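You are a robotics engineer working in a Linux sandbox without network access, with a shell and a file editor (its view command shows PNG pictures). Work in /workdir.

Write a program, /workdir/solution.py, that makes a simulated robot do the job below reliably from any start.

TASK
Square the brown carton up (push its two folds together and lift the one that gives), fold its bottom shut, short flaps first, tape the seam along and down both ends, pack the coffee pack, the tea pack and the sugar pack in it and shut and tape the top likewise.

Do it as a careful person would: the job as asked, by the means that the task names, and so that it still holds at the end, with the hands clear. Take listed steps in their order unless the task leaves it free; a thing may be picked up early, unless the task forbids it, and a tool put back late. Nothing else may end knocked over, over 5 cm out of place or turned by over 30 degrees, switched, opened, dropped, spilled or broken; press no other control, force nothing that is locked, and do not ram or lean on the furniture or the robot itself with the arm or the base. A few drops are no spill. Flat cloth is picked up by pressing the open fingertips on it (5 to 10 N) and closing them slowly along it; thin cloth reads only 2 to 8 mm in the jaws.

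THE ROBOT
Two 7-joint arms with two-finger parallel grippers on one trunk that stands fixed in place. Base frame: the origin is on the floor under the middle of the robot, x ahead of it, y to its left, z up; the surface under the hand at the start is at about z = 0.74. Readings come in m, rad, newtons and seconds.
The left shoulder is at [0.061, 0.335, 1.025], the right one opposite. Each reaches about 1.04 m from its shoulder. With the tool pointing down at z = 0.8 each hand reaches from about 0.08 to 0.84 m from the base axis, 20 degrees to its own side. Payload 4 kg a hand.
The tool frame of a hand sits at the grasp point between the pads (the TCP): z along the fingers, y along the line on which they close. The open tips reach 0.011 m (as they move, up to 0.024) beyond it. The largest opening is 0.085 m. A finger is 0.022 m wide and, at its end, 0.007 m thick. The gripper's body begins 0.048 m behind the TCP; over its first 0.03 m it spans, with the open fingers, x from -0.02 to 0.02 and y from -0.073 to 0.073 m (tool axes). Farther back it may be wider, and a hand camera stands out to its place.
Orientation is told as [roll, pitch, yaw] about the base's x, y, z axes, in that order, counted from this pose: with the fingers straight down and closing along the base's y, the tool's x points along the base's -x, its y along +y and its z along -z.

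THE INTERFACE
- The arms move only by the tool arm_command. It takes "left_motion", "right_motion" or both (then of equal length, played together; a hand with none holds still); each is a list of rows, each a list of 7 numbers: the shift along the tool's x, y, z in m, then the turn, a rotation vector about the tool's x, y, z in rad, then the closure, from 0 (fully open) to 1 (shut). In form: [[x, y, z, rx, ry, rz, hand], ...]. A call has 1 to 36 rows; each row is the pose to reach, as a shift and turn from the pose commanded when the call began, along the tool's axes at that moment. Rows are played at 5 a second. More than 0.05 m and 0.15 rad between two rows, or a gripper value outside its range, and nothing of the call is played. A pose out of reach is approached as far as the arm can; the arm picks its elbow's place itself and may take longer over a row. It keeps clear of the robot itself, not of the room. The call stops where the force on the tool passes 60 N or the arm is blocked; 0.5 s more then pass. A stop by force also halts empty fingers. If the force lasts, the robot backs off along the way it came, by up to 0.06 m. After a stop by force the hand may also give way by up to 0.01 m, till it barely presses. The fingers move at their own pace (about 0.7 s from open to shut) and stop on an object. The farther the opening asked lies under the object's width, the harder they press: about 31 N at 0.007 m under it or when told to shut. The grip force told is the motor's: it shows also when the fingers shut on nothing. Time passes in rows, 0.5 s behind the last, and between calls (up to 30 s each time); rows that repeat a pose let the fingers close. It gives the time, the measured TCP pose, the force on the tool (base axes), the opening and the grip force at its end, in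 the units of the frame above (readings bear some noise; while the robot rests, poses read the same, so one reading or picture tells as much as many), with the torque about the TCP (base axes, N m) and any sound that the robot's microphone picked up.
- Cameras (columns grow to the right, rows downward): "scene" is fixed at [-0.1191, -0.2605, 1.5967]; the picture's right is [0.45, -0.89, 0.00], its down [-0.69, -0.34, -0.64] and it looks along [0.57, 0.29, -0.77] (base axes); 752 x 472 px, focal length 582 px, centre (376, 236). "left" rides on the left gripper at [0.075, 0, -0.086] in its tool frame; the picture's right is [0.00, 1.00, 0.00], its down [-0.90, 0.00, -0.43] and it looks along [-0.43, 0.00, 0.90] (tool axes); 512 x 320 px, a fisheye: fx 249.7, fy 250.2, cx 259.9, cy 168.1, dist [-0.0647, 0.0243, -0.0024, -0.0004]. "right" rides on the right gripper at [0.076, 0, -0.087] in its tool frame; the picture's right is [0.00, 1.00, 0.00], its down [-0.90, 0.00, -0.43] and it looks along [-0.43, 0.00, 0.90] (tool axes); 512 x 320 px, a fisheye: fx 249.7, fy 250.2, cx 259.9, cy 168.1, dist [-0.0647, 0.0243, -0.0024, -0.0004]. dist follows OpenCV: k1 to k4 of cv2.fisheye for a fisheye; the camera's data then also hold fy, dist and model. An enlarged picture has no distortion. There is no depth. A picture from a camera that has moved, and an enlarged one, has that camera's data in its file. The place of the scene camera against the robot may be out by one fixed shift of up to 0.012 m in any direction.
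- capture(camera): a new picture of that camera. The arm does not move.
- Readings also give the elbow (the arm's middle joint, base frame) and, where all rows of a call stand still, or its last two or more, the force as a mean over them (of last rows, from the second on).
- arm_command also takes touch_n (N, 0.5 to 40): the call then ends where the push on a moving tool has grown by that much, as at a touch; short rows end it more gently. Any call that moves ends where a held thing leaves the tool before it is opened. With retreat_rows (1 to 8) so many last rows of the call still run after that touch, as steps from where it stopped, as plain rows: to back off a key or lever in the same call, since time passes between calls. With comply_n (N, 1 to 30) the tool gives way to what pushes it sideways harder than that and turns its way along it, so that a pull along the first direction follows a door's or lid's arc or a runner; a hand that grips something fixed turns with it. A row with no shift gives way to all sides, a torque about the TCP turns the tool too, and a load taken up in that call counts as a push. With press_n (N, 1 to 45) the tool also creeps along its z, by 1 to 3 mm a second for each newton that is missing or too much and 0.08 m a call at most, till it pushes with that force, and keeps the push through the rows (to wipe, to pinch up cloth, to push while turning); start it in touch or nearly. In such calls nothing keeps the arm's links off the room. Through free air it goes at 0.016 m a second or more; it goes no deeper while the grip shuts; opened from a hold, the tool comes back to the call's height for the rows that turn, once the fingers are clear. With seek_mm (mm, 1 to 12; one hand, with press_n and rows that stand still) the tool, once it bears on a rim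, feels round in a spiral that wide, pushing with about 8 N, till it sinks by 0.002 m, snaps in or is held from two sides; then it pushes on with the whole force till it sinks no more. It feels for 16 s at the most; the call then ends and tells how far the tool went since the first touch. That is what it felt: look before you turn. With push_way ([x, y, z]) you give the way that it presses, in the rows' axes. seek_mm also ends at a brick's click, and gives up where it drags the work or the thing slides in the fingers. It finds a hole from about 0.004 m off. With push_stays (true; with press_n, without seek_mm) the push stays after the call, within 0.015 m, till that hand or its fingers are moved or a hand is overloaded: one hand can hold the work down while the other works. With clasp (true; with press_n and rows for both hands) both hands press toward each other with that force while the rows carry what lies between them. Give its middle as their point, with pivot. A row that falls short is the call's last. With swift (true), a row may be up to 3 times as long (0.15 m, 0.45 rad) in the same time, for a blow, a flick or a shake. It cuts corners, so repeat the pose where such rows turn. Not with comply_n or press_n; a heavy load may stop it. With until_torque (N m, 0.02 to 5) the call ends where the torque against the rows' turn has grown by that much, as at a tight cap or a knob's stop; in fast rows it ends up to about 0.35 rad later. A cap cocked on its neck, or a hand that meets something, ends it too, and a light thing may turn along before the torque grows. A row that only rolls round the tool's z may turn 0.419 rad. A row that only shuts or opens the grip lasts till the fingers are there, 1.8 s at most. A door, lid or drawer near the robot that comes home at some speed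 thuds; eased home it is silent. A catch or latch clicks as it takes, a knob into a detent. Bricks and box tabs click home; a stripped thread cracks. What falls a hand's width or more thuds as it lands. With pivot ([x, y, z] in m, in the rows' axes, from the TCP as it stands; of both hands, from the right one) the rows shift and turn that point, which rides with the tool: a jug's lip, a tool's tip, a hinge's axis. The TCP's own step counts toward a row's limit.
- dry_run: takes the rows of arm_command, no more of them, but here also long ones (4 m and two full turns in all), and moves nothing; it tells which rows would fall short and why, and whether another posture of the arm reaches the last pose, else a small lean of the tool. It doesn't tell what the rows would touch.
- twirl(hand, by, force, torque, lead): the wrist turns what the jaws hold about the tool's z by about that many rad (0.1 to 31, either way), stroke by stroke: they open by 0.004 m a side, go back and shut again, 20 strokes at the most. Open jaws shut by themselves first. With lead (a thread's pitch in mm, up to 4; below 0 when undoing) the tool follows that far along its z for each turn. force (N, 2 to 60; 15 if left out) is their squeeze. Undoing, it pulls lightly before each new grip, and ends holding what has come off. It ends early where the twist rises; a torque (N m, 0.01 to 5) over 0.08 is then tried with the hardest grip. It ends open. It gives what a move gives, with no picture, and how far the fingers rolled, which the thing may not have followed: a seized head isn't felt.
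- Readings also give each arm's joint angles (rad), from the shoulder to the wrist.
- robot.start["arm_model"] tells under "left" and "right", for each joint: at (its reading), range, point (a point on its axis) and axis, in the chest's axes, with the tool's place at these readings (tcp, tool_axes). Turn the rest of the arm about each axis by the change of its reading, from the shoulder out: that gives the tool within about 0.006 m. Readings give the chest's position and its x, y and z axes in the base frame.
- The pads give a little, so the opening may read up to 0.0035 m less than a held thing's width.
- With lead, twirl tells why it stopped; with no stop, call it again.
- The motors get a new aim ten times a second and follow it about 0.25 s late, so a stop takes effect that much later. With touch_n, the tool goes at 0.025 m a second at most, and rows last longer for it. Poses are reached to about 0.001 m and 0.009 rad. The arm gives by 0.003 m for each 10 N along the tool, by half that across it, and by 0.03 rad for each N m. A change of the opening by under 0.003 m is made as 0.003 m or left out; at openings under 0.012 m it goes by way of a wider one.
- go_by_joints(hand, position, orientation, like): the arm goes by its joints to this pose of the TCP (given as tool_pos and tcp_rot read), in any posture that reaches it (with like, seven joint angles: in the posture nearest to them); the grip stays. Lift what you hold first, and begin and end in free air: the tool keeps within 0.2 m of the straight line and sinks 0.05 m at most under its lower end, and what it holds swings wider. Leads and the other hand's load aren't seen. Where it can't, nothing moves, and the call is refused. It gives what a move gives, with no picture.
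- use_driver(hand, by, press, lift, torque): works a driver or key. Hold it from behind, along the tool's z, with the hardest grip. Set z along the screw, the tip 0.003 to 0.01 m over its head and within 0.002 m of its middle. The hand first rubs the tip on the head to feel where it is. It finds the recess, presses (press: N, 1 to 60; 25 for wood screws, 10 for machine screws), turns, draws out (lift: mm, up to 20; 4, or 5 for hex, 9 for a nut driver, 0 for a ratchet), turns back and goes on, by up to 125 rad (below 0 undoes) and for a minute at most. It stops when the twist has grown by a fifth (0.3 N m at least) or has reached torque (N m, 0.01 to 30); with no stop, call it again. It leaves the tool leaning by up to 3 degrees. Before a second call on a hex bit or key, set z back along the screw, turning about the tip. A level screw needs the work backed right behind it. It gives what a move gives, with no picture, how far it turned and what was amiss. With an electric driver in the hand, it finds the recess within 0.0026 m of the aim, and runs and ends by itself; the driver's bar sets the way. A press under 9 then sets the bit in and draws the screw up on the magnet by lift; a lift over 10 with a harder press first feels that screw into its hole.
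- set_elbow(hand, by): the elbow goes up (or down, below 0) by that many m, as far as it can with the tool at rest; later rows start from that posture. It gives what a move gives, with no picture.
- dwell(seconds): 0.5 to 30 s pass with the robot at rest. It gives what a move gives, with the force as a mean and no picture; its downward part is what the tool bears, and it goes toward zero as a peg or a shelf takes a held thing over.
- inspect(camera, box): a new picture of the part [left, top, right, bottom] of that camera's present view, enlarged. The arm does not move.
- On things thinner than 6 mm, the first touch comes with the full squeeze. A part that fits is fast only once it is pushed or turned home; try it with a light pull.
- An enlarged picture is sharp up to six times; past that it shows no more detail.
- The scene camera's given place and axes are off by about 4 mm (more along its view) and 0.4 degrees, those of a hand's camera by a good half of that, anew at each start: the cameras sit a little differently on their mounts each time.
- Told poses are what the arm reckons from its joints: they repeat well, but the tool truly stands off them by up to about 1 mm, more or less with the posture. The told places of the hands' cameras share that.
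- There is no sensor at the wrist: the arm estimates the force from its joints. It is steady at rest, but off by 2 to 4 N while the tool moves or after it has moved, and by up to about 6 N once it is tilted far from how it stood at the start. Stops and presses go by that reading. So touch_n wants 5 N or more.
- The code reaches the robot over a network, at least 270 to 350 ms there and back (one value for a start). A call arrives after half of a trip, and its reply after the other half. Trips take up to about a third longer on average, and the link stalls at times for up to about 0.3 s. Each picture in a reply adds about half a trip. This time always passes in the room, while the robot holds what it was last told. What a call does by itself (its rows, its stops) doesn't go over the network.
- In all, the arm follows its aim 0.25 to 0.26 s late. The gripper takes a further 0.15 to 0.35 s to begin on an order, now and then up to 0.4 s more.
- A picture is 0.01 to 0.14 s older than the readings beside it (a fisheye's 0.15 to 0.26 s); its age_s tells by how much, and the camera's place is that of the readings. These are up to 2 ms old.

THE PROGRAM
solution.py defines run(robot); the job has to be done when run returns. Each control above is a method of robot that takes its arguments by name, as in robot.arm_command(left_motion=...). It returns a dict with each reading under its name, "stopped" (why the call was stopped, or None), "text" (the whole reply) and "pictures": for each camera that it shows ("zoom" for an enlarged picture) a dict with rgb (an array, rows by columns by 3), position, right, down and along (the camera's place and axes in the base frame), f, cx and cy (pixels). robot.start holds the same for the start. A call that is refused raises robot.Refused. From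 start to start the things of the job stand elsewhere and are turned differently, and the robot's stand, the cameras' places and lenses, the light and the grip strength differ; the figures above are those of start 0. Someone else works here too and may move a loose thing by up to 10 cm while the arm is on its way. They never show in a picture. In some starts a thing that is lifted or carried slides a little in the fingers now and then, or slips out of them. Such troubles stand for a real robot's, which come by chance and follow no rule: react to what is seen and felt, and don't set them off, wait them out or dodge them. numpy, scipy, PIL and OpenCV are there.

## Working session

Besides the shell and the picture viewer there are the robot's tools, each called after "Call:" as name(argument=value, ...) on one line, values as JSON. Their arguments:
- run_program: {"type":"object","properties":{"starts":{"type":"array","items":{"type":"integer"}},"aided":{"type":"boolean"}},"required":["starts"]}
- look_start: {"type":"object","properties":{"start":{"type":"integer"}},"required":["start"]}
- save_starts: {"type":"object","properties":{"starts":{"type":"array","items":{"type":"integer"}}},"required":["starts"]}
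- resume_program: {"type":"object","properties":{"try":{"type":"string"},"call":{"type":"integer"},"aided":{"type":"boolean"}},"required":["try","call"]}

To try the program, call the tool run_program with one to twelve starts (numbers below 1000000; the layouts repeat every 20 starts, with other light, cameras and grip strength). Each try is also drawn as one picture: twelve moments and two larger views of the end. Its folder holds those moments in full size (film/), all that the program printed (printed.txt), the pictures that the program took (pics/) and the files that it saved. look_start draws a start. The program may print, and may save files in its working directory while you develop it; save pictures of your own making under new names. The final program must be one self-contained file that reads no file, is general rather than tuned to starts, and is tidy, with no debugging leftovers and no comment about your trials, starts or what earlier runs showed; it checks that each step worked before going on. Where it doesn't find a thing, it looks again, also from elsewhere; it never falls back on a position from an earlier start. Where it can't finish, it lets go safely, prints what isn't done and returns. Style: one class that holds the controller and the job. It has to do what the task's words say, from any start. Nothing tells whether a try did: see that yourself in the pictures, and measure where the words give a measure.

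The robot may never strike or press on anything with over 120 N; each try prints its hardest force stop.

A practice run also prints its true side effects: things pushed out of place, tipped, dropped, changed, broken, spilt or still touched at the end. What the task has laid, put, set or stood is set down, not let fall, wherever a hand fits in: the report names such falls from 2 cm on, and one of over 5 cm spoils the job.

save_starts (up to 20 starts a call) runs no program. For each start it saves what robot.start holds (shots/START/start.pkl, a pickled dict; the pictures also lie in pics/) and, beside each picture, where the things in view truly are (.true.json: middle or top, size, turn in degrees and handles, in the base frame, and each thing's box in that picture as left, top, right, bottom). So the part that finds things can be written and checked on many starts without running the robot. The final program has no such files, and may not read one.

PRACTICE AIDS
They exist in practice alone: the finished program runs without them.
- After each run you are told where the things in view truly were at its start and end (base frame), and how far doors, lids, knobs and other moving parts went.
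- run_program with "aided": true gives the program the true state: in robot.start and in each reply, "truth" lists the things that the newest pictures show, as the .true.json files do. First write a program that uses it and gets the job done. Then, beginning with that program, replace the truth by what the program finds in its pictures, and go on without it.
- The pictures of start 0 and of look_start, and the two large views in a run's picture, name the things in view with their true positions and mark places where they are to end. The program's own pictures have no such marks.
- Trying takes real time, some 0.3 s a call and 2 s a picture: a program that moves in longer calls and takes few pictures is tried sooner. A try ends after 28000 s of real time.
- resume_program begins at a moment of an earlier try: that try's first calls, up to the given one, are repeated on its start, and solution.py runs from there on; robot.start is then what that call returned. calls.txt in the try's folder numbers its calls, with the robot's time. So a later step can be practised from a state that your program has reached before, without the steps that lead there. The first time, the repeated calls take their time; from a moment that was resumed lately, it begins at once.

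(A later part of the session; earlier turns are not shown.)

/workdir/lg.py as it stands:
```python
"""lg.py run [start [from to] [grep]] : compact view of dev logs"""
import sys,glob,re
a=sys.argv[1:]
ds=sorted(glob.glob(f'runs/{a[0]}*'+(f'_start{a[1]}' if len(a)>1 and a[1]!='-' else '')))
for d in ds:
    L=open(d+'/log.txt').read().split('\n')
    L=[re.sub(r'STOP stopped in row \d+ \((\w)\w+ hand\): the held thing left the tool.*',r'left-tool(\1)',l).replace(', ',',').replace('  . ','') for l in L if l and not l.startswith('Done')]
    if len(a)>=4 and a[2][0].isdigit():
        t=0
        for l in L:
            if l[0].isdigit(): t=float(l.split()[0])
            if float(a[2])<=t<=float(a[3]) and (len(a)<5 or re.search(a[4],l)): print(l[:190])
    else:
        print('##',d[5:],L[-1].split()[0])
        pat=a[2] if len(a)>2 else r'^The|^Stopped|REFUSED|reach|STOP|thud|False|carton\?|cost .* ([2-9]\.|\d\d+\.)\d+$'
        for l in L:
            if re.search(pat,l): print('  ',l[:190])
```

Call:
run_program(starts=[0,2,3,11,15,18], aided=true)

```text
start 0: the program ran to its end; ended at 261 s after 120 calls; force stops 0; side effects: none; picture: runs/038_start0/film.png
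truly, at the start (base frame, m): brown carton middle [0.347, 0.003, 0.742], turned -96.0 degrees; coffee pack middle [0.525, 0.168, 0.76], turned -167.0 degrees; brown carton inside top [0.303, 0.008, 0.813], turned -96.0 degrees; tea pack middle [0.363, 0.199, 0.759], turned -129.0 degrees; sugar pack middle [0.533, 0.271, 0.756], turned 118.0 degrees; setting leaflet middle [0.734, 0.63, 0.873], turned -90.0 degrees; serving board middle [0.43, 0.515, 0.748], turned -90.0 degrees; brown carton back top flap middle [0.417, -0.146, 0.751], turned to 0.0 degrees (shut 90.0, open 0.0); brown carton front top flap middle [0.433, -0.007, 0.742], turned to 0.0 degrees (shut 90.0, open 0.0); brown carton left top flap middle [0.432, 0.024, 0.748], turned to 0.0 degrees (shut 90.0, open 0.0); brown carton back wall middle [0.331, -0.136, 0.751], turned to 178.0 degrees (shut 90.0, open 0.0); carton leaflet middle [0.706, -0.095, 0.873], turned -94.0 degrees; brown carton left wall middle [0.35, 0.033, 0.748], turned to 2.0 degrees (shut 90.0, open 0.0); brown carton back bottom flap middle [0.245, -0.126, 0.751], turned to 0.0 degrees (shut 90.0, open 0.0); brown carton left bottom flap middle [0.268, 0.042, 0.748], turned to 0.0 degrees (shut 90.0, open 0.0); brown carton front bottom flap middle [0.261, 0.013, 0.742], turned to 0.0 degrees (shut 90.0, open 0.0)
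truly, at the end (base frame, m): brown carton middle [0.379, 0.116, 0.763], turned -86.0 degrees; coffee pack middle [0.618, 0.205, 0.76], turned -180.0 degrees; brown carton inside top [0.336, 0.098, 0.833], turned -86.0 degrees; tea pack middle [0.363, 0.216, 0.759], turned -179.0 degrees; sugar pack middle [0.535, 0.285, 0.756], turned 180.0 degrees; brown carton left top flap middle [0.46, 0.157, 0.82], turned to 0.0 degrees (shut 90.0, open 0.0); brown carton left wall middle [0.377, 0.152, 0.82], turned to 38.9 degrees (shut 90.0, open 0.0); brown carton left bottom flap middle [0.295, 0.146, 0.82], turned to 0.0 degrees (shut 90.0, open 0.0); brown carton back top flap middle [0.473, -0.004, 0.829], turned to 0.0 degrees (shut 90.0, open 0.0); brown carton back wall middle [0.387, -0.01, 0.829], turned to 141.1 degrees (shut 90.0, open 0.0); brown carton front top flap middle [0.466, 0.122, 0.763], turned to -0.0 degrees (shut 90.0, open 0.0); brown carton back bottom flap middle [0.301, -0.015, 0.829], turned to 0.0 degrees (shut 90.0, open 0.0); brown carton right top flap middle [0.472, -0.04, 0.773], turned to -0.0 degrees (shut 90.0, open 0.0); brown carton right wall middle [0.39, -0.045, 0.773], turned to 38.9 degrees (shut 90.0, open 0.0); red tape gun middle [0.405, -0.361, 0.769], turned 6.0 degrees; carton leaflet middle [0.706, -0.095, 0.873], turned -94.0 degrees
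truly, parts that move: brown carton back top flap turns from 90 (shut) to 0 (open) degrees: 0 at the start, 0 to 0 on the way, 0 at the end; brown carton front top flap turns from 90 (shut) to 0 (open) degrees: 0 at the start, 0 to 0 on the way, -0 at the end; brown carton left top flap turns from 90 (shut) to 0 (open) degrees: 0 at the start, 0 to 0 on the way, 0 at the end; brown carton back wall turns from 90 (shut) to 0 (open) degrees: 178 at the start, 83.6 to 178 on the way, 141.1 at the end; brown carton left wall turns from 90 (shut) to 0 (open) degrees: 2 at the start, 2 to 96.4 on the way, 38.9 at the end; brown carton back bottom flap turns from 90 (shut) to 0 (open) degrees: 0 at the start, 0 to 0 on the way, 0 at the end; brown carton left bottom flap turns from 90 (shut) to 0 (open) degrees: 0 at the start, 0 to 0 on the way, 0 at the end; brown carton front bottom flap turns from 90 (shut) to 0 (open) degrees: 0 at the start, 0 to 0 on the way, 0 at the end
Stopped, because the carton does not stand as it should. Not done: square the carton up; fold the bottom shut; tape the bottom; turn the carton upright; pack the coffee, the tea and the sugar; fold th

start 2: the program ran to its end; ended at 1728 s after 533 calls; force stops 0; side effects: none; picture: runs/038_start2/film.png
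truly, at the start (base frame, m): brown carton middle [0.597, -0.014, 0.742], turned -86.0 degrees; coffee pack middle [0.437, 0.176, 0.76], turned 91.0 degrees; brown carton inside top [0.552, -0.017, 0.813], turned -86.0 degrees; tea pack middle [0.696, 0.23, 0.759], turned -75.0 degrees; sugar pack middle [0.563, 0.228, 0.756], turned -179.0 degrees; brown carton back bottom flap middle [0.52, -0.16, 0.751], turned to 0.0 degrees (shut 90.0, open 0.0); brown carton front bottom flap middle [0.511, -0.02, 0.742], turned to 0.0 degrees (shut 90.0, open 0.0); brown carton left bottom flap middle [0.513, 0.01, 0.748], turned to 0.0 degrees (shut 90.0, open 0.0); brown carton right bottom flap middle [0.526, -0.189, 0.744], turned to -0.0 degrees (shut 90.0, open 0.0); brown carton back wall middle [0.607, -0.154, 0.751], turned to 178.0 degrees (shut 90.0, open 0.0); brown carton left wall middle [0.595, 0.016, 0.748], turned to 2.0 degrees (shut 90.0, open 0.0); brown carton right wall middle [0.609, -0.184, 0.744], turned to 2.0 degrees (shut 90.0, open 0.0); serving board middle [0.58, 0.515, 0.748], turned -90.0 degrees; red tape gun middle [0.537, -0.336, 0.769], turned 3.0 degrees; brown carton back top flap middle [0.693, -0.148, 0.751], turned to 0.0 degrees (shut 90.0, open 0.0); brown carton left top flap middle [0.677, 0.022, 0.748], turned to 0.0 degrees (shut 90.0, open 0.0)
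truly, at the end (base frame, m): brown carton middle [0.562, 0.024, 0.792], turned -92.0 degrees; brown carton right top flap middle [0.487, -0.041, 0.839], turned to 89.7 degrees (shut 90.0, open 0.0); brown carton left top flap middle [0.494, 0.091, 0.839], turned to 89.7 degrees (shut 90.0, open 0.0); brown carton right wall middle [0.486, -0.077, 0.792], turned to 88.3 degrees (shut 90.0, open 0.0); brown carton left wall middle [0.494, 0.127, 0.792], turned to 88.3 degrees (shut 90.0, open 0.0); brown carton back top flap middle [0.454, 0.025, 0.843], turned to 89.9 degrees (shut 90.0, open 0.0); brown carton front top flap middle [0.527, 0.026, 0.843], turned to 90.0 degrees (shut 90.0, open 0.0); brown carton back wall middle [0.419, 0.026, 0.792], turned to 91.7 degrees (shut 90.0, open 0.0); red tape gun middle [0.538, -0.339, 0.769], turned 2.0 degrees; carton leaflet middle [0.834, -0.115, 0.873], turned -86.0 degrees
truly, parts that move: brown carton back bottom flap turns from 90 (shut) to 0 (open) degrees: 0 at the start, -1 to 90.3 on the way, 90 at the end; brown carton front bottom flap turns from 90 (shut) to 0 (open) degrees: 0 at the start, 0 to 90.3 on the way, 90 at the end; brown carton left bottom flap turns from 90 (shut) to 0 (open) degrees: 0 at the start, 0 to 148 on the way, 89.7 at the end; brown carton right bottom flap turns from 90 (shut) to 0 (open) degrees: -0 at the start, -0 to 148.8 on the way, 89.7 at the end; brown carton back wall turns from 90 (shut) to 0 (open) degrees: 178 at the start, 45 to 178 on the way, 91.7 at the end; brown carton left wall turns from 90 (shut) to 0 (open) degrees: 2 at the start, 2 to 135 on the way, 88.3 at the end; brown carton right wall turns from 90 (shut) to 0 (open) degrees: 2 at the start,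 2 to 135 on the way, 88.3 at the end; brown carton back top flap turns from 90 (shut) to 0 (open) degrees: 0 at the start, -0.2 to 91 on the way, 89.9 at the end
all done

start 3: the program ran to its end; ended at 1792 s after 603 calls; force stops 0; side effects: none; picture: runs/038_start3/film.png
truly, at the start (base frame, m): brown carton middle [0.479, -0.249, 0.742], turned -82.0 degrees; coffee pack middle [0.444, 0.13, 0.76], turned -164.0 degrees; brown carton inside top [0.434, -0.256, 0.813], turned -82.0 degrees; tea pack middle [0.608, -0.086, 0.759], turned 145.0 degrees; sugar pack middle [0.475, -0.058, 0.756], turned 156.0 degrees; brown carton back wall middle [0.499, -0.388, 0.751], turned to 178.0 degrees (shut 90.0, open 0.0); brown carton back bottom flap middle [0.413, -0.4, 0.751], turned to 0.0 degrees (shut 90.0, open 0.0); brown carton back top flap middle [0.584, -0.375, 0.751], turned to 0.0 degrees (shut 90.0, open 0.0); red tape gun middle [0.521, -0.583, 0.769], turned 1.0 degrees; brown carton front bottom flap middle [0.393, -0.261, 0.742], turned to 0.0 degrees (shut 90.0, open 0.0); brown carton left wall middle [0.474, -0.219, 0.748], turned to 2.0 degrees (shut 90.0, open 0.0); brown carton front top flap middle [0.564, -0.237, 0.742], turned to 0.0 degrees (shut 90.0, open 0.0); brown carton left bottom flap middle [0.393, -0.231, 0.748], turned to 0.0 degrees (shut 90.0, open 0.0); brown carton left top flap middle [0.556, -0.208, 0.748], turned to 0.0 degrees (shut 90.0, open 0.0); carton leaflet middle [0.826, -0.232, 0.873], turned -91.0 degrees; serving board middle [0.53, 0.365, 0.748], turned -90.0 degrees
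truly, at the end (base frame, m): brown carton middle [0.521, -0.145, 0.792], turned -91.0 degrees; brown carton right top flap middle [0.447, -0.212, 0.839], turned to 89.7 degrees (shut 90.0, open 0.0); brown carton left top flap middle [0.452, -0.08, 0.839], turned to 89.7 degrees (shut 90.0, open 0.0); brown carton right wall middle [0.448, -0.248, 0.792], turned to 87.6 degrees (shut 90.0, open 0.0); brown carton left wall middle [0.452, -0.044, 0.792], turned to 87.6 degrees (shut 90.0, open 0.0); brown carton back top flap middle [0.414, -0.148, 0.843], turned to 90.0 degrees (shut 90.0, open 0.0); brown carton front top flap middle [0.486, -0.144, 0.843], turned to 90.0 degrees (shut 90.0, open 0.0); brown carton back wall middle [0.378, -0.147, 0.792], turned to 92.4 degrees (shut 90.0, open 0.0); red tape gun middle [0.524, -0.587, 0.769], turned 2.0 degrees
truly, parts that move: brown carton back wall turns from 90 (shut) to 0 (open) degrees: 178 at the start, 45 to 178 on the way, 92.4 at the end; brown carton back bottom flap turns from 90 (shut) to 0 (open) degrees: 0 at the start, 0 to 90.3 on the way, 90 at the end; brown carton back top flap turns from 90 (shut) to 0 (open) degrees: 0 at the start, -0.4 to 90.8 on the way, 90 at the end; brown carton front bottom flap turns from 90 (shut) to 0 (open) degrees: 0 at the start, 0 to 90.3 on the way, 90 at the end; brown carton left wall turns from 90 (shut) to 0 (open) degrees: 2 at the start, 2 to 135 on the way, 87.6 at the end; brown carton front top flap turns from 90 (shut) to 0 (open) degrees: 0 at the start, -1.4 to 90.2 on the way, 90 at the end; brown carton left bottom flap turns from 90 (shut) to 0 (open) degrees: 0 at the start, 0 to 147.4 on the way, 89.7 at the end; brown carton left top flap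 turns from 90 (shut) to 0 (open) degrees: 0 at the start, 0 to 108.1 on the way, 89.7 at the end
The sugar slipped out of the hand; looking for it.
The hands look for the tape gun, because the right hand lost what it held.

start 11: the program ran to its end; ended at 1693 s after 549 calls; force stops 0; side effects: none; picture: runs/038_start11/film.png
truly, at the start (base frame, m): coffee pack middle [0.476, 0.044, 0.76], turned -29.0 degrees; brown carton inside top [0.609, -0.11, 0.813], turned -131.0 degrees; tea pack middle [0.638, 0.1, 0.759], turned -83.0 degrees; sugar pack middle [0.743, 0.047, 0.756], turned 76.0 degrees; brown carton back wall middle [0.55, -0.244, 0.751], turned to 178.0 degrees (shut 90.0, open 0.0); brown carton back top flap middle [0.615, -0.301, 0.751], turned to 0.0 degrees (shut 90.0, open 0.0); brown carton back bottom flap middle [0.485, -0.187, 0.751], turned to 0.0 degrees (shut 90.0, open 0.0); brown carton front top flap middle [0.707, -0.196, 0.742], turned to 0.0 degrees (shut 90.0, open 0.0); brown carton left wall middle [0.662, -0.116, 0.748], turned to 2.0 degrees (shut 90.0, open 0.0); brown carton left top flap middle [0.724, -0.171, 0.748], turned to 0.0 degrees (shut 90.0, open 0.0); red tape gun middle [0.599, -0.511, 0.769], turned 10.0 degrees; brown carton front bottom flap middle [0.578, -0.082, 0.742], turned to 0.0 degrees (shut 90.0, open 0.0); brown carton left bottom flap middle [0.6, -0.062, 0.748], turned to 0.0 degrees (shut 90.0, open 0.0); serving board middle [0.63, 0.365, 0.748], turned -90.0 degrees; carton leaflet middle [0.896, -0.244, 0.873], turned -96.0 degrees
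truly, at the end (base frame, m): brown carton middle [0.606, -0.073, 0.792], turned -91.0 degrees; brown carton right top flap middle [0.534, -0.137, 0.839], turned to 89.7 degrees (shut 90.0, open 0.0); brown carton left top flap middle [0.535, -0.005, 0.839], turned to 89.7 degrees (shut 90.0, open 0.0); brown carton right wall middle [0.533, -0.173, 0.792], turned to 90.7 degrees (shut 90.0, open 0.0); brown carton left wall middle [0.535, 0.031, 0.792], turned to 90.7 degrees (shut 90.0, open 0.0); brown carton front top flap middle [0.571, -0.072, 0.843], turned to 90.1 degrees (shut 90.0, open 0.0); brown carton back top flap middle [0.498, -0.07, 0.843], turned to 89.9 degrees (shut 90.0, open 0.0); brown carton back wall middle [0.463, -0.069, 0.792], turned to 89.3 degrees (shut 90.0, open 0.0); red tape gun middle [0.598, -0.515, 0.769], turned 10.0 degrees; serving board middle [0.63, 0.365, 0.748], turned -90.0 degrees
truly, parts that move: brown carton back wall turns from 90 (shut) to 0 (open) degrees: 178 at the start, 45 to 178 on the way, 89.3 at the end; brown carton back top flap turns from 90 (shut) to 0 (open) degrees: 0 at the start, -1.4 to 90.3 on the way, 89.9 at the end; brown carton back bottom flap turns from 90 (shut) to 0 (open) degrees: 0 at the start, 0 to 90.3 on the way, 90 at the end; brown carton front top flap turns from 90 (shut) to 0 (open) degrees: 0 at the start, -1.1 to 90.1 on the way, 90.1 at the end; brown carton left wall turns from 90 (shut) to 0 (open) degrees: 2 at the start, 2 to 135 on the way, 90.7 at the end; brown carton left top flap turns from 90 (shut) to 0 (open) degrees: 0 at the start, 0 to 107.8 on the way, 89.7 at the end; brown carton front bottom flap turns from 90 (shut) to 0 (open) degrees: 0 at the start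, 0 to 90.3 on the way, 90 at the end; brown carton left bottom flap turns from 90 (shut) to 0 (open) degrees: 0 at the start, 0 to 148.1 on the way, 89.7 at the end
The hands look for the tape gun, because the right hand lost what it held.

start 15: the program ran to its end; ended at 1662 s after 544 calls; force stops 0; side effects: none; picture: runs/038_start15/film.png
truly, at the start (base frame, m): brown carton middle [0.444, -0.155, 0.742], turned -100.0 degrees; coffee pack middle [0.368, 0.005, 0.76], turned 171.0 degrees; brown carton inside top [0.4, -0.147, 0.813], turned -100.0 degrees; tea pack middle [0.556, 0.065, 0.759], turned -80.0 degrees; sugar pack middle [0.346, 0.099, 0.756], turned 10.0 degrees; brown carton back top flap middle [0.505, -0.307, 0.751], turned to 0.0 degrees (shut 90.0, open 0.0); brown carton right top flap middle [0.496, -0.336, 0.744], turned to -0.0 degrees (shut 90.0, open 0.0); brown carton back wall middle [0.42, -0.292, 0.751], turned to 178.0 degrees (shut 90.0, open 0.0); brown carton right wall middle [0.415, -0.322, 0.744], turned to 2.0 degrees (shut 90.0, open 0.0); carton leaflet middle [0.752, -0.384, 0.873], turned -89.0 degrees; red tape gun middle [0.466, -0.589, 0.769], turned 12.0 degrees; brown carton right bottom flap middle [0.334, -0.308, 0.744], turned to -0.0 degrees (shut 90.0, open 0.0); brown carton back bottom flap middle [0.335, -0.278, 0.751], turned to 0.0 degrees (shut 90.0, open 0.0); brown carton front top flap middle [0.529, -0.169, 0.742], turned to 0.0 degrees (shut 90.0, open 0.0); serving board middle [0.48, 0.315, 0.748], turned -90.0 degrees; brown carton left top flap middle [0.53, -0.139, 0.748], turned to 0.0 degrees (shut 90.0, open 0.0)
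truly, at the end (base frame, m): brown carton middle [0.511, -0.15, 0.792], turned -90.0 degrees; brown carton right top flap middle [0.437, -0.219, 0.839], turned to 89.9 degrees (shut 90.0, open 0.0); brown carton left top flap middle [0.441, -0.087, 0.839], turned to 89.9 degrees (shut 90.0, open 0.0); brown carton right wall middle [0.439, -0.255, 0.792], turned to 87.2 degrees (shut 90.0, open 0.0); brown carton left wall middle [0.44, -0.051, 0.792], turned to 87.2 degrees (shut 90.0, open 0.0); brown carton back top flap middle [0.403, -0.156, 0.843], turned to 90.2 degrees (shut 90.0, open 0.0); brown carton front top flap middle [0.475, -0.15, 0.843], turned to 90.2 degrees (shut 90.0, open 0.0); brown carton back wall middle [0.368, -0.156, 0.792], turned to 92.8 degrees (shut 90.0, open 0.0); red tape gun middle [0.466, -0.59, 0.769], turned 12.0 degrees; carton leaflet middle [0.752, -0.384, 0.873], turned -89.0 degrees; serving board middle [0.48, 0.315, 0.748], turned -90.0 degrees
truly, parts that move: brown carton back top flap turns from 90 (shut) to 0 (open) degrees: 0 at the start, -0.3 to 90.8 on the way, 90.2 at the end; brown carton right top flap turns from 90 (shut) to 0 (open) degrees: -0 at the start, -0 to 106.5 on the way, 89.9 at the end; brown carton back wall turns from 90 (shut) to 0 (open) degrees: 178 at the start, 45 to 178 on the way, 92.8 at the end; brown carton right wall turns from 90 (shut) to 0 (open) degrees: 2 at the start, 2 to 135 on the way, 87.2 at the end; brown carton right bottom flap turns from 90 (shut) to 0 (open) degrees: -0 at the start, -0 to 148.9 on the way, 89.7 at the end; brown carton back bottom flap turns from 90 (shut) to 0 (open) degrees: 0 at the start, 0 to 90.3 on the way, 90 at the end; brown carton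 front top flap turns from 90 (shut) to 0 (open) degrees: 0 at the start, -1.5 to 90.3 on the way, 90.2 at the end; brown carton left top flap turns from 90 (shut) to 0 (open) degrees: 0 at the start, 0 to 109 on the way, 89.9 at the end
The hands look for the tape gun, because the tape gun is not at its place.

start 18: the program ran to its end; ended at 223 s after 98 calls; force stops 0; side effects: none; picture: runs/038_start18/film.png
truly, at the start (base frame, m): brown carton middle [0.442, -0.145, 0.742], turned -87.0 degrees; coffee pack middle [0.277, 0.098, 0.76], turned 50.0 degrees; brown carton inside top [0.398, -0.147, 0.813], turned -87.0 degrees; tea pack middle [0.392, 0.074, 0.759], turned 136.0 degrees; sugar pack middle [0.576, 0.069, 0.756], turned 178.0 degrees; brown carton back wall middle [0.449, -0.284, 0.751], turned to 178.0 degrees (shut 90.0, open 0.0); brown carton back top flap middle [0.535, -0.28, 0.751], turned to 0.0 degrees (shut 90.0, open 0.0); brown carton back bottom flap middle [0.363, -0.289, 0.751], turned to 0.0 degrees (shut 90.0, open 0.0); brown carton left top flap middle [0.523, -0.111, 0.748], turned to 0.0 degrees (shut 90.0, open 0.0); carton leaflet middle [0.701, -0.279, 0.873], turned -91.0 degrees; brown carton left wall middle [0.441, -0.115, 0.748], turned to 2.0 degrees (shut 90.0, open 0.0); brown carton front top flap middle [0.529, -0.14, 0.742], turned to 0.0 degrees (shut 90.0, open 0.0); brown carton front bottom flap middle [0.356, -0.149, 0.742], turned to 0.0 degrees (shut 90.0, open 0.0); red tape gun middle [0.423, -0.515, 0.769], turned -9.0 degrees; brown carton left bottom flap middle [0.358, -0.119, 0.748], turned to 0.0 degrees (shut 90.0, open 0.0); serving board middle [0.43, 0.365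, 0.748], turned -90.0 degrees
truly, at the end (base frame, m): brown carton middle [0.402, -0.044, 0.764], turned -94.0 degrees; coffee pack middle [0.276, 0.099, 0.76], turned 49.0 degrees; brown carton inside top [0.356, -0.057, 0.834], turned -94.0 degrees; tea pack middle [0.392, 0.075, 0.759], turned 136.0 degrees; sugar pack middle [0.576, 0.069, 0.756], turned 178.0 degrees; brown carton left top flap middle [0.486, -0.015, 0.82], turned to 0.0 degrees (shut 90.0, open 0.0); brown carton left wall middle [0.404, -0.009, 0.82], turned to 38.9 degrees (shut 90.0, open 0.0); brown carton left bottom flap middle [0.322, -0.003, 0.82], turned to 0.0 degrees (shut 90.0, open 0.0); brown carton back top flap middle [0.479, -0.176, 0.829], turned to 0.0 degrees (shut 90.0, open 0.0); brown carton back wall middle [0.393, -0.17, 0.829], turned to 141.1 degrees (shut 90.0, open 0.0); brown carton front top flap middle [0.488, -0.05, 0.764], turned to 0.3 degrees (shut 90.0, open 0.0); brown carton right top flap middle [0.473, -0.211, 0.773], turned to -0.1 degrees (shut 90.0, open 0.0); red tape gun middle [0.423, -0.515, 0.769], turned -9.0 degrees; brown carton back bottom flap middle [0.307, -0.164, 0.829], turned to 0.0 degrees (shut 90.0, open 0.0); brown carton right wall middle [0.39, -0.206, 0.773], turned to 38.9 degrees (shut 90.0, open 0.0); carton leaflet middle [0.701, -0.279, 0.873], turned -91.0 degrees
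truly, parts that move: brown carton back wall turns from 90 (shut) to 0 (open) degrees: 178 at the start, 83.7 to 178 on the way, 141.1 at the end; brown carton back top flap turns from 90 (shut) to 0 (open) degrees: 0 at the start, 0 to 0 on the way, 0 at the end; brown carton back bottom flap turns from 90 (shut) to 0 (open) degrees: 0 at the start, 0 to 0 on the way, 0 at the end; brown carton left top flap turns from 90 (shut) to 0 (open) degrees: 0 at the start, 0 to 0 on the way, 0 at the end; brown carton left wall turns from 90 (shut) to 0 (open) degrees: 2 at the start, 2 to 96.3 on the way, 38.9 at the end; brown carton front top flap turns from 90 (shut) to 0 (open) degrees: 0 at the start, 0 to 0.3 on the way, 0.3 at the end; brown carton front bottom flap turns from 90 (shut) to 0 (open) degrees: 0 at the start, 0 to 1 on the way, 1 at the end; brown carton left bottom flap turns from 90 (shut) to 0 (open) degrees: 0 at the start, 0 to 0 on the way, 0 at the end
Stopped, because the carton does not stand as it should. Not done: square the carton up; fold the bottom shut; tape the bottom; turn the carton upright; pack the coffee, the tea and the sugar; fold th
```

```bash
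cd /workdir; cp src/main.py tmp/main_038.py; python3 lg.py 038; python3 lg.py 038 18 140 223
```

```text
## 038_start0 Stopped,because
   260 carton? [0.26,0.26,0.3,0.34,0.26,0.34] true [0.379,0.116,0.763] -86 bw=141 lw=39 rw=39
   Stopped,because the carton does not stand as it should. Not done: square the carton up; fold the bottom shut; tape the bottom; turn the carton upright; pack the coffee,the tea and the sugar;
## 038_start11 1692
   555 tape r[0.5293,-0.2769,1.0891] F[-3.6,1.0,-1.9] w0.0105 ! heard: thud | left-tool(r)
   The hands look for the tape gun,because the right hand lost what it held.
## 038_start15 1661
   657 find gun False [0.499,-0.572,0.217] [0.28] 
   The hands look for the tape gun,because the tape gun is not at its place.
   941 cost left roll_over [ 0.1  0.3  0.   1.9 -1.2  1.2 -1. ] 2.7
## 038_start18 Stopped,because
   222 carton? [0.28,0.28,0.27,0.27,0.32,0.33] true [0.402,-0.044,0.764] -94 bw=141 lw=39 rw=39
   Stopped,because the carton does not stand as it should. Not done: square the carton up; fold the bottom shut; tape the bottom; turn the carton upright; pack the coffee,the tea and the sugar;
## 038_start2 1726
## 038_start3 1791
   The sugar slipped out of the hand; looking for it.
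   The hands look for the tape gun,because the right hand lost what it held.
149 find flat carton True [0.394,-0.223,0.027] [0.75,0.12,0.2] err [-3.6,3.4] -1.5
158 open_out l[0.394,-0.0241,0.7741] F[1.6,-2.4,1.9] w0.05 r[0.3938,-0.4262,0.7758] F[1.7,-1.5,3.8] w0.05
160 open_out l[0.394,-0.024,0.7621] F[0.4,-2.0,5.1] w0.05 ! touch
162 open_out l[0.3941,-0.024,0.7633] F[-0.3,-1.6,3.3] w0.05
164 open_out r[0.3942,-0.4263,0.764] F[-0.9,-1.4,4.2] w0.05 ! touch
166 open_out r[0.3943,-0.4266,0.7664] F[-0.5,-0.7,2.1] w0.05
169 open_out l[0.3947,-0.0504,0.7619] F[5.4,5.9,2.7] w0.0504 r[0.3949,-0.3978,0.7774] F[0.9,-9.6,2.7] w0.0504
173 open_out l[0.3942,-0.0433,0.7621] F[1.4,-1.3,1.1] w0.05 r[0.394,-0.3729,0.8497] F[0.9,-4.6,1.6] w0.05
174 open_out l[0.3942,-0.0433,0.7621] F[1.5,-0.5,1.2] w0.05 r[0.3939,-0.3729,0.8493] F[0.9,-4.7,1.8] w0.05
180 open_out l[0.3955,-0.0219,0.7636] F[1.0,15.5,-1.3] w0.05 r[0.3938,-0.2351,0.897] F[1.1,-20.6,5.3] w0.05
182 open_out l[0.3946,-0.0126,0.7654] F[0.5,5.3,-0.7] w0.0496
184 open_out l[0.3954,0.1127,0.8444] F[4.0,-3.4,0.6] w0.05
187 open_out r[0.3938,-0.1622,0.8576] F[1.1,-2.9,2.7] w0.05
191 open_out l[0.3948,0.1122,0.8439] F[3.3,-3.6,0.9] w0.05 r[0.3939,-0.1623,0.8578] F[1.4,-3.0,2.6] w0.05
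196 open_out r[0.3942,-0.2645,0.9033] F[1.5,2.0,2.0] w0.05
198 open_out r[0.3938,-0.2949,0.9341] F[2.3,1.9,1.2] w0.05
222 carton? [0.28,0.28,0.27,0.27,0.32,0.33] true [0.402,-0.044,0.764] -94 bw=141 lw=39 rw=39
Stopped,because the carton does not stand as it should. Not done: square the carton up; fold the bottom shut; tape the bottom; turn the carton upright; pack the coffee,the tea and the sugar;
```

View /workdir/runs/038_start3/film.png

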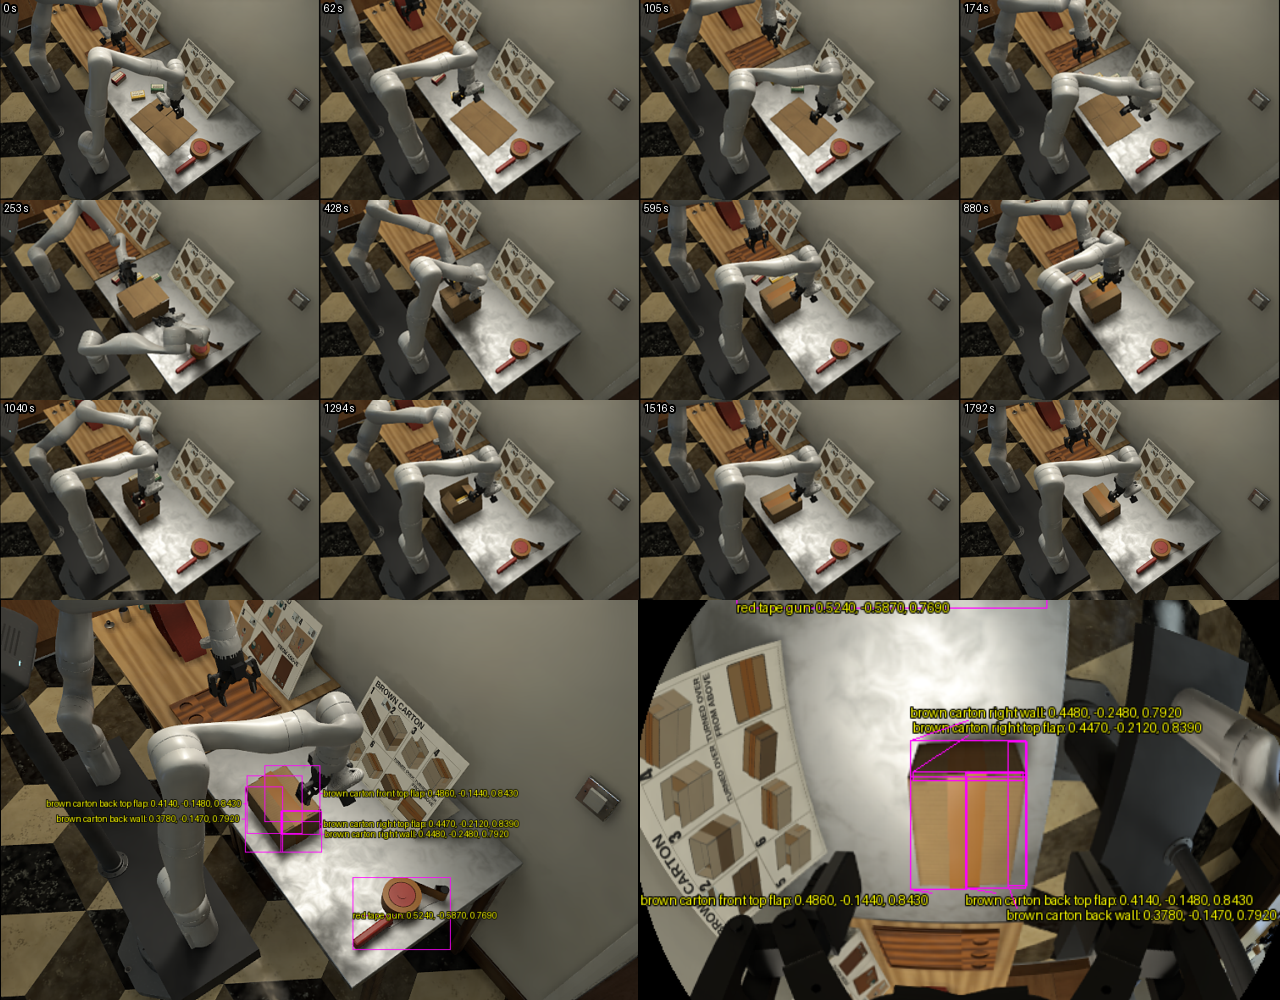

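```bash
cd /workdir; for n in 0 2 3 11 15; do echo "# $n"; grep -E "open_out|find flat" runs/038_start$n/log.txt | grep -B1 -m1 "open_out" | head -1 | cut -c1-120;  grep "open_out" runs/038_start$n/log.txt | sed -n '2p;4p;6p;8,10p;12p' | sed 's/, /,/g; s/  \. open_out//' | cut -c1-130; done; ls runs/038_start18/film runs/038_start0/film | tr '\n' ' '
```

```text
# 0
153 find flat carton True [0.388, -0.066, 0.01] [0.76, 0.13, 0.18] err [48.4, 0.3] 6.6
165  l[0.3882,0.1329,0.762] F[0.9,0.0,-1.0] w0.0504 ! touch
168  r[0.3877,-0.2694,0.7635] F[-0.8,0.5,2.5] w0.0504 ! touch
174  l[0.3883,0.1166,0.7626] F[1.9,28.1,4.2] w0.0504 r[0.3902,-0.2511,0.7757] F[-3.5,-28.1,1.6] w0.0513
179  l[0.3885,0.1184,0.7616] F[2.4,11.9,0.5] w0.0504 r[0.3885,-0.2197,0.8489] F[-1.1,-10.7,6.1] w0.0508
198  l[0.3828,0.1408,0.7745] F[1.6,-0.8,-0.1] w0.0504 r[0.3827,-0.2617,0.7756] F[-0.1,0.1,1.2] w0.0499
201  l[0.3826,0.1411,0.7621] F[1.6,0.3,-0.7] w0.0504 ! touch
204  r[0.3825,-0.2614,0.7636] F[-0.1,-0.9,0.7] w0.0499 ! touch
# 2
121 find flat carton True [0.493, -0.046, -0.006] [0.68, 0.13] err [-109.4, 37.8] -4.3
134  l[0.4929,0.1533,0.7615] F[-0.4,0.4,-0.2] w0.0505 ! touch
137  r[0.4919,-0.2491,0.764] F[1.4,-0.9,1.9] w0.0502 ! touch
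142  l[0.4932,0.1366,0.7621] F[-0.8,21.6,0.5] w0.0505 r[0.4943,-0.2316,0.7748] F[0.5,-23.1,1.8] w0.0505
147  l[0.4932,0.1386,0.7615] F[0.1,8.0,-2.3] w0.0505 r[0.4936,-0.2,0.8497] F[1.7,-9.5,4.5] w0.0505
153  l[0.4934,0.1522,0.7632] F[0.5,8.2,-4.3] w0.0502 r[0.4934,-0.0524,0.9007] F[-1.0,-7.3,8.7] w0.0509
155  l[0.4924,0.1623,0.7651] F[-0.1,2.2,-3.8] w0.0502
160  r[0.4941,0.0139,0.8658] F[-0.7,-5.3,14.9] w0.0513
# 3
169 find flat carton True [0.452, -0.224, -0.008] [0.78, 0.12, 0.11] err [1.3, -3.3] 0.5
180  l[0.4522,-0.0244,0.7621] F[0.8,0.3,1.8] w0.05 ! touch
184  r[0.4524,-0.4278,0.764] F[0.6,-0.2,1.7] w0.05 ! touch
188  l[0.4525,-0.0418,0.762] F[-1.4,23.8,8.4] w0.0508 r[0.4539,-0.4099,0.7766] F[0.0,-22.7,2.5] w0.0503
194  l[0.4523,-0.0405,0.7618] F[0.9,9.0,2.5] w0.0503 r[0.4533,-0.3782,0.851] F[0.7,-8.8,7.1] w0.0503
199  l[0.4528,-0.0268,0.7634] F[-0.3,9.3,-1.4] w0.05 r[0.4527,-0.2306,0.9003] F[0.1,-7.3,9.9] w0.0503
201  l[0.4514,-0.0166,0.7651] F[-0.3,0.2,-1.4] w0.05
206  r[0.4531,-0.1659,0.8653] F[-1.8,-6.7,19.1] w0.0517
# 11
211 find flat carton True [0.538, -0.137, 0.0] [0.77, 0.11, 0.17] err [-59.5, 54.6] 41.0
223  l[0.5383,0.0621,0.7624] F[0.3,1.2,0.9] w0.0505 ! touch
226  r[0.5378,-0.3404,0.7638] F[-1.4,-1.7,-1.7] w0.05 ! touch
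231  l[0.5387,0.045,0.7627] F[-2.3,21.3,6.0] w0.0508 r[0.5393,-0.323,0.7758] F[0.7,-22.2,-0.5] w0.0505
236  l[0.5382,0.0469,0.7622] F[0.9,8.7,1.4] w0.0505 r[0.5388,-0.2908,0.8498] F[-1.2,-8.9,1.7] w0.05
242  l[0.5381,0.0604,0.7636] F[-0.2,9.1,-2.3] w0.0505 r[0.5385,-0.1435,0.9004] F[-1.3,-9.3,6.0] w0.0505
244  l[0.5366,0.0709,0.7655] F[1.2,2.2,-2.9] w0.0505
249  r[0.5388,-0.0782,0.8653] F[-1.0,-6.7,11.6] w0.0508
# 15
104 find flat carton True [0.438, -0.221, -0.01] [0.68, 0.19, 0.19, 0.2] err [6.0, 2.5] 9.4
116  l[0.4388,-0.0216,0.7618] F[0.7,-1.2,0.2] w0.0505 ! touch
120  r[0.4378,-0.4245,0.7632] F[-1.7,0.6,0.5] w0.0505 ! touch
125  l[0.4374,-0.0388,0.7617] F[-3.0,24.3,7.7] w0.0512 r[0.4414,-0.4069,0.7762] F[0.1,-22.8,0.8] w0.0508
130  l[0.4371,-0.0377,0.7617] F[-0.9,8.1,2.0] w0.0508 r[0.4404,-0.3756,0.8504] F[0.9,-7.9,4.1] w0.0508
136  l[0.438,-0.0248,0.7636] F[0.2,6.0,-3.4] w0.0505 r[0.439,-0.2274,0.8969] F[1.0,-5.1,8.0] w0.0591
138  l[0.437,-0.0137,0.765] F[0.9,-0.5,-3.6] w0.0505
143  r[0.4404,-0.1623,0.8649] F[-3.0,-6.6,17.9] w0.0515
runs/038_start0/film: 00_0s.png 01_27s.png 02_42s.png 03_63s.png 04_80s.png 05_96s.png 06_108s.png 07_137s.png 08_162s.png 09_194s.png 10_220s.png 11_261s.png  runs/038_start18/film: 00_0s.png 01_28s.png 02_44s.png 03_57s.png 04_76s.png 05_87s.png 06_109s.png 07_125s.png 08_149s.png 09_169s.png 10_205s.png 11_223s.png 
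```

```bash
cd /workdir; python3 lg.py 038 0 160 225; python3 - <<'EOF'
from PIL import Image
a=Image.open('runs/038_start18/film/09_169s.png'); b=Image.open('runs/038_start0/film/10_220s.png'); print(a.size)
im=Image.new('RGB',(a.width*2,a.height)); im.paste(a,(0,0)); im.paste(b,(a.width,0)); im.save('tmp/a.png')
EOF
grep -n "def square" -A42 dev/sq_ok.py | cut -c1-170 | head -70
```

```text
162 open_out l[0.3876,0.1332,0.7738] F[-0.7,-0.6,-0.6] w0.0504 r[0.388,-0.2696,0.7767] F[-0.4,-0.1,1.5] w0.0504
165 open_out l[0.3882,0.1329,0.762] F[0.9,0.0,-1.0] w0.0504 ! touch
166 open_out l[0.3878,0.1331,0.7634] F[0.6,0.0,-1.6] w0.0504
168 open_out r[0.3877,-0.2694,0.7635] F[-0.8,0.5,2.5] w0.0504 ! touch
170 open_out r[0.3881,-0.2701,0.7655] F[0.0,1.5,0.8] w0.0504
174 open_out l[0.3883,0.1166,0.7626] F[1.9,28.1,4.2] w0.0504 r[0.3902,-0.2511,0.7757] F[-3.5,-28.1,1.6] w0.0513
178 open_out l[0.3885,0.1184,0.7616] F[2.4,11.8,0.4] w0.0504 r[0.3885,-0.2196,0.8489] F[-1.1,-10.4,5.8] w0.0508
179 open_out l[0.3885,0.1184,0.7616] F[2.4,11.9,0.5] w0.0504 r[0.3885,-0.2197,0.8489] F[-1.1,-10.7,6.1] w0.0508
189 find flat carton True [0.382,-0.058,-0.028] [0.48,0.27,0.23] err [42.8,8.2] 4.4
198 open_out l[0.3828,0.1408,0.7745] F[1.6,-0.8,-0.1] w0.0504 r[0.3827,-0.2617,0.7756] F[-0.1,0.1,1.2] w0.0499
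201 open_out l[0.3826,0.1411,0.7621] F[1.6,0.3,-0.7] w0.0504 ! touch
202 open_out l[0.3828,0.141,0.7632] F[1.5,-0.3,-1.7] w0.0504
204 open_out r[0.3825,-0.2614,0.7636] F[-0.1,-0.9,0.7] w0.0499 ! touch
205 open_out r[0.3818,-0.2619,0.7659] F[-0.3,0.3,1.0] w0.0499
209 open_out l[0.3823,0.1141,0.7619] F[-0.2,10.5,1.7] w0.0504 r[0.3831,-0.2333,0.7771] F[-0.9,-10.6,2.6] w0.0504
213 open_out l[0.3823,0.1216,0.762] F[-0.9,2.5,-0.6] w0.0504 r[0.3823,-0.2074,0.8494] F[-0.9,-1.1,-0.5] w0.0499
214 open_out l[0.3824,0.1216,0.762] F[-1.1,2.8,-0.3] w0.0504 r[0.3821,-0.2074,0.8491] F[-0.9,-1.1,-0.6] w0.0499
220 open_out l[0.3844,0.1426,0.7632] F[-0.6,18.7,-2.3] w0.0504 r[0.3831,-0.0716,0.8951] F[1.1,-19.4,3.2] w0.0499
222 open_out l[0.383,0.152,0.7653] F[0.2,6.9,-1.5] w0.0504
223 open_out l[0.3826,0.2774,0.8448] F[1.5,1.0,0.0] w0.0504
(640, 400)
```

View /workdir/tmp/a.png

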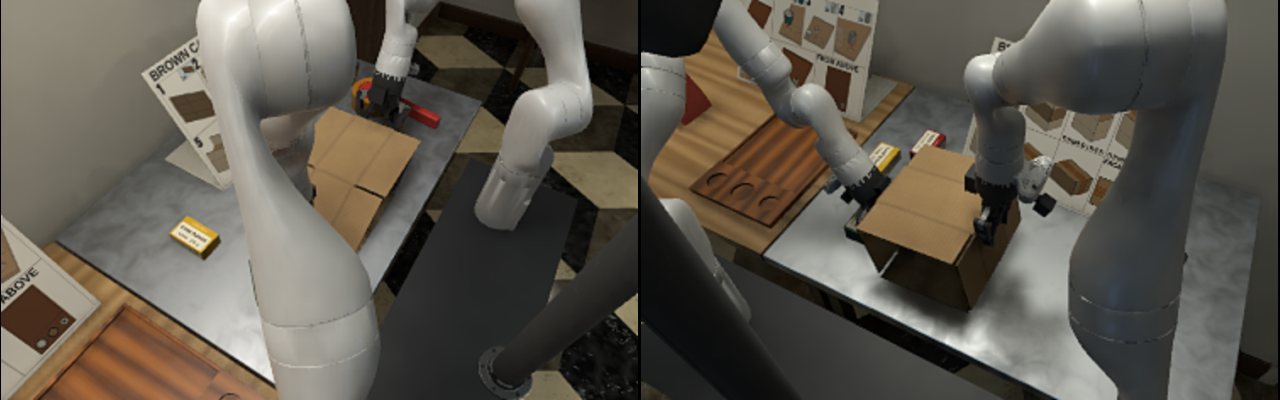

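```bash
cd /workdir; for n in 2 3 11 15; do echo "# $n $(grep hub runs/038_start$n/log.txt | head -1 | grep -o 'grip.*')"; grep " hub " runs/038_start$n/log.txt | sed -E 's/ hub \[ *([-0-9.]+) +([-0-9.]+) +([-0-9.]+) *\] T \[ *([-0-9.]+) +([-0-9.]+) +([-0-9.]+) *\].*/:\1,\3,T\5/' | tr '\n' ' '; echo; grep taped runs/038_start$n/log.txt | sed 's/array//g; s/, dtype=float32//g'; done; python3 lg.py 038 3 | tail -3;  grep -B3 -A2 -E "^The" runs/038_start3/log.txt | cut -c1-150; python3 lg.py 038 11 545 640 "tape|gun|carton"; python3 lg.py 038 15 645 690
```

```text
# 2 grip 25.4
537:69.,-26.6,T-0.19 545:69.2,-24.7,T0.28 550:69.5,-25.8,T0.33 587:71.,-24.3,T-0.38 755:68.7,-26.3,T-0.33 762:69.5,-24.,T0.36 768:69.3,-24.9,T0.33 804:70.,-23.9,T-0.33 1317:68.7,-26.3,T-0.44 1325:69.1,-25.4,T0.33 1329:68.6,-25.5,T0.34 1365:69.3,-25.7,T-0.45 1536:68.7,-26.1,T-0.56 1544:69.4,-24.6,T0.41 1549:69.3,-25.6,T0.5 1586:69.3,-24.9,T-0.35 
669 taped [3. 4. 4. 4. 3. 3. 3. 3. 3. 3. 3. 3. 3.] {'left': ([2., 2., 2.]), 'right': ([-0.,  0., -0.])}
888 taped [4. 4. 4. 4. 4. 3. 3. 3. 3. 2. 3. 3. 2.] {'left': ([2., 2., 2.]), 'right': ([4., 4., 4.])}
1449 taped [3. 4. 4. 4. 4. 4. 4. 4. 4. 4. 4. 4. 3.] {'left': ([3., 2., 3.]), 'right': ([0., 2., 3.])}
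1726 taped [4. 4. 4. 4. 4. 4. 4. 4. 4. 4. 4. 4. 4.] {'left': ([3., 3., 3.]), 'right': ([4., 4., 5.])}
# 3 grip 27.4
469:70.7,-27.1,T-0.2 476:72.7,-12.9,T0.34 484:72.7,-14.8,T0.38 528:70.3,-27.,T-0.09 536:70.1,-25.7,T0.51 541:70.3,-25.9,T0.64 576:71.2,-26.4,T-0.14 738:71.1,-27.5,T0.08 746:71.1,-25.4,T0.47 751:70.9,-25.6,T0.7 786:71.3,-26.3,T-0.04 1354:70.5,-27.5,T0.32 1396:70.3,-27.7,T-0.23 1402:70.1,-27.5,T-0.17 1450:70.7,-26.6,T-0.18 1458:70.4,-24.7,T0.4 1462:70.2,-26.1,T0.45 1497:72.,-25.8,T0.02 1663:70.7,-27.3,T0.28 1670:70.1,-24.8,T0.21 1675:71.1,-25.2,T0.04 1709:71.8,-25.4,T-0.15 
655 taped [2. 4. 4. 4. 4. 4. 3. 3. 3. 3. 3. 3. 3.] {'left': ([2., 2., 2.]), 'right': ([ 0.,  0., -1.])}
919 taped [4. 5. 4. 4. 4. 4. 3. 3. 3. 3. 3. 3. 3.] {'left': ([1., 1., 2.]), 'right': ([4., 4., 5.])}
1579 taped [5. 5. 5. 5. 4. 4. 5. 5. 4. 4. 4. 4. 4.] {'left': ([2., 3., 3.]), 'right': ([-0.,  1., -0.])}
1791 taped [5. 5. 5. 4. 4. 5. 5. 5. 5. 4. 4. 3. 4.] {'left': ([2., 3., 3.]), 'right': ([5., 5., 6.])}
# 11 grip 38.6
513:68.5,-27.4,T-0.02 521:69.,-27.8,T0.03 527:69.6,-28.5,T-0.14 599:69.2,-28.3,T0.05 610:68.,-12.4,T0.59 838:68.7,-27.8,T0.53 846:69.3,-28.6,T-0.19 852:68.8,-28.4,T-0.34 887:69.4,-27.1,T-0.26 1342:68.2,-26.6,T0.16 1350:68.7,-24.,T-0.32 1355:69.2,-25.,T-0.36 1390:68.6,-25.2,T0.09 1561:69.1,-28.,T0.19 1569:69.6,-25.5,T-0.21 1574:70.4,-25.8,T-0.23 1610:69.7,-25.1,T0.02 
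752 taped [5. 4. 3. 3. 3. 3. 2. 2. 3. 3. 3. 3. 3.] {'left': ([2., 2., 2.]), 'right': ([-1.,  0.,  0.])}
970 taped [5. 5. 4. 4. 4. 3. 3. 3. 2. 3. 3. 2. 3.] {'left': ([3., 2., 2.]), 'right': ([4., 5., 4.])}
1474 taped [4. 5. 4. 5. 4. 4. 4. 4. 4. 4. 4. 4. 4.] {'left': ([3., 3., 3.]), 'right': ([-2.,  1.,  0.])}
1692 taped [5. 4. 4. 4. 4. 4. 4. 4. 4. 3. 3. 3. 3.] {'left': ([3., 3., 3.]), 'right': ([5., 6., 5.])}
# 15 grip 41.0
411:69.9,-21.2,T0.5 419:70.7,-21.1,T-0.42 424:70.,-21.7,T-0.48 459:69.7,-21.4,T0.11 624:69.7,-20.6,T0.5 632:69.5,-21.1,T-0.15 637:72.7,-47.9,T-0.7 650:73.4,-48.2,T-0.16 701:68.8,-20.6,T-0.02 703:68.7,-20.6,T0.16 807:68.9,-20.9,T0.25 814:69.1,-20.9,T-0.55 820:69.,-21.3,T-0.48 855:69.1,-21.7,T0.16 1312:69.4,-20.5,T0.16 1320:69.1,-20.2,T-0.44 1324:69.,-22.,T-0.44 1359:70.1,-17.9,T0.13 1529:69.1,-20.3,T0.27 1537:69.8,-21.1,T-0.29 1541:68.4,-21.4,T-0.57 1576:69.3,-20.9,T0.2 
540 taped [1. 4. 3. 4. 3. 3. 4. 4. 3. 3. 3. 3. 3.] {'left': ([2., 2., 2.]), 'right': ([ 1.,  0., -0.])}
937 taped [4. 4. 4. 4. 3. 3. 3. 4. 3. 3. 3. 3. 3.] {'left': ([2., 1., 2.]), 'right': ([3., 3., 4.])}
1442 taped [4. 5. 4. 4. 4. 4. 4. 5. 4. 4. 4. 4. 4.] {'left': ([2., 3., 3.]), 'right': ([-0.,  1.,  1.])}
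1661 taped [5. 5. 4. 4. 4. 4. 4. 4. 4. 4. 4. 3. 3.] {'left': ([3., 2., 2.]), 'right': ([4., 5., 5.])}
## 038_start3 1791
   The sugar slipped out of the hand; looking for it.
   The hands look for the tape gun,because the right hand lost what it held.
47   . take l[0.4742, -0.0575, 0.8157] F[0.5, 0.6, 0.2] w0.0745
49   . take l[0.4736, -0.057, 0.775] F[-0.9, -0.7, 1.0] w0.0745
52   . put l[0.4819, -0.0449, 0.8453] F[0.2, 0.1, 0.1] w0.0423 ! STOP stopped in row 4 (left hand): the held thing left the tool; the commanded pose i
The sugar slipped out of the hand; looking for it.
74 find sugar True [0.474, -0.06, -0.426] [0.99, 0.24, 0.26, 0.17] err [-0.5, -2.8] -1.4
86 find sugar True [0.474, -0.056, -0.408] [1.0, 0.23, 0.31, 0.27] err [-1.2, 0.7] -0.4
--
1353   . grip_gun r[0.4963, -0.6017, 0.7701] F[-0.2, 1.2, 1.0] w0.05
1354 hub [ 70.5 -27.3 -27.5] T [-0.21  0.32  0.03] grip 27.5
1358   . tape r[0.4699, -0.4874, 0.8228] F[0.2, 0.0, 1.5] w0.01 ! STOP stopped in row 12 (right hand): the held thing left the tool; the commanded pos
The hands look for the tape gun, because the right hand lost what it held.
1381 find gun True [0.544, -0.532, -0.527] [0.2, 0.94] err [1.0, 0.1] 0.8
1390 find gun True [0.547, -0.531, -0.534] [1.0, 0.22] err [3.9, 0.7] 0.4
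550 tape r[0.4758,-0.0726,1.1206] F[-4.5,-0.1,-4.9] w0.022
552 tape r[0.4929,-0.0733,1.2085] F[-4.5,3.5,-5.5] w0.022 ! heard: snap
555 tape r[0.5293,-0.2769,1.0891] F[-3.6,1.0,-1.9] w0.0105 ! heard: thud | left-tool(r)
The hands look for the tape gun,because the right hand lost what it held.
576 find gun True [0.629,-0.166,3.018] [0.18,0.98,0.2] err [-1.0,-4.9] 1.9
592 find gun True [0.63,-0.161,2.993] [1.0,0.2] err [-0.9,0.1] 0.5
595 grip_gun r[0.703,-0.1447,0.8104] F[0.2,-2.5,-3.5] w0.05
597 grip_gun r[0.7026,-0.1452,0.7694] F[-0.1,-2.3,-2.4] w0.05
608 bring_gun_home r[0.5694,-0.5358,0.9019] F[0.1,-1.5,-6.4] w0.022
610 bring_gun_home r[0.57,-0.5361,0.7914] F[0.1,-2.4,-1.9] w0.022
612 lay_gun_down r[0.5716,-0.5344,0.7801] F[1.1,0.2,-5.0] w0.022 ! touch
615 lay_gun_down r[0.5743,-0.5345,0.9416] F[1.4,-2.4,-2.8] w0.0505
621 find gun True [0.638,-0.497,0.188] [1.0,0.17] err [2.1,-1.6] -0.2
635 carton [0.5313,0.0024,0.2106] [0.25,0.79] true [0.548,-0.067,0.861] 10 bbf=90 bw=89 fbf=90 lbf=90 lw=91 rbf=90 rw=91
650 tape r[0.4359,-0.6125,0.7897] F[-1.7,0.7,-4.2] w0.0215
650 hub [ 73.4 -19.2 -48.2] T [-0.31 -0.16  0.16] grip 41.0
653 lay_gun_down r[0.4275,-0.6146,0.7662] F[-2.0,0.4,-2.5] w0.0215 ! touch
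657 lay_gun_down r[0.4264,-0.6152,0.9433] F[-0.1,1.0,-1.1] w0.0502
657 find gun False [0.499,-0.572,0.217] [0.28] 
The hands look for the tape gun,because the tape gun is not at its place.
683 find gun True [0.532,-0.565,0.255] [0.36,0.9,0.2] err [-2.4,0.5] 0.6
```

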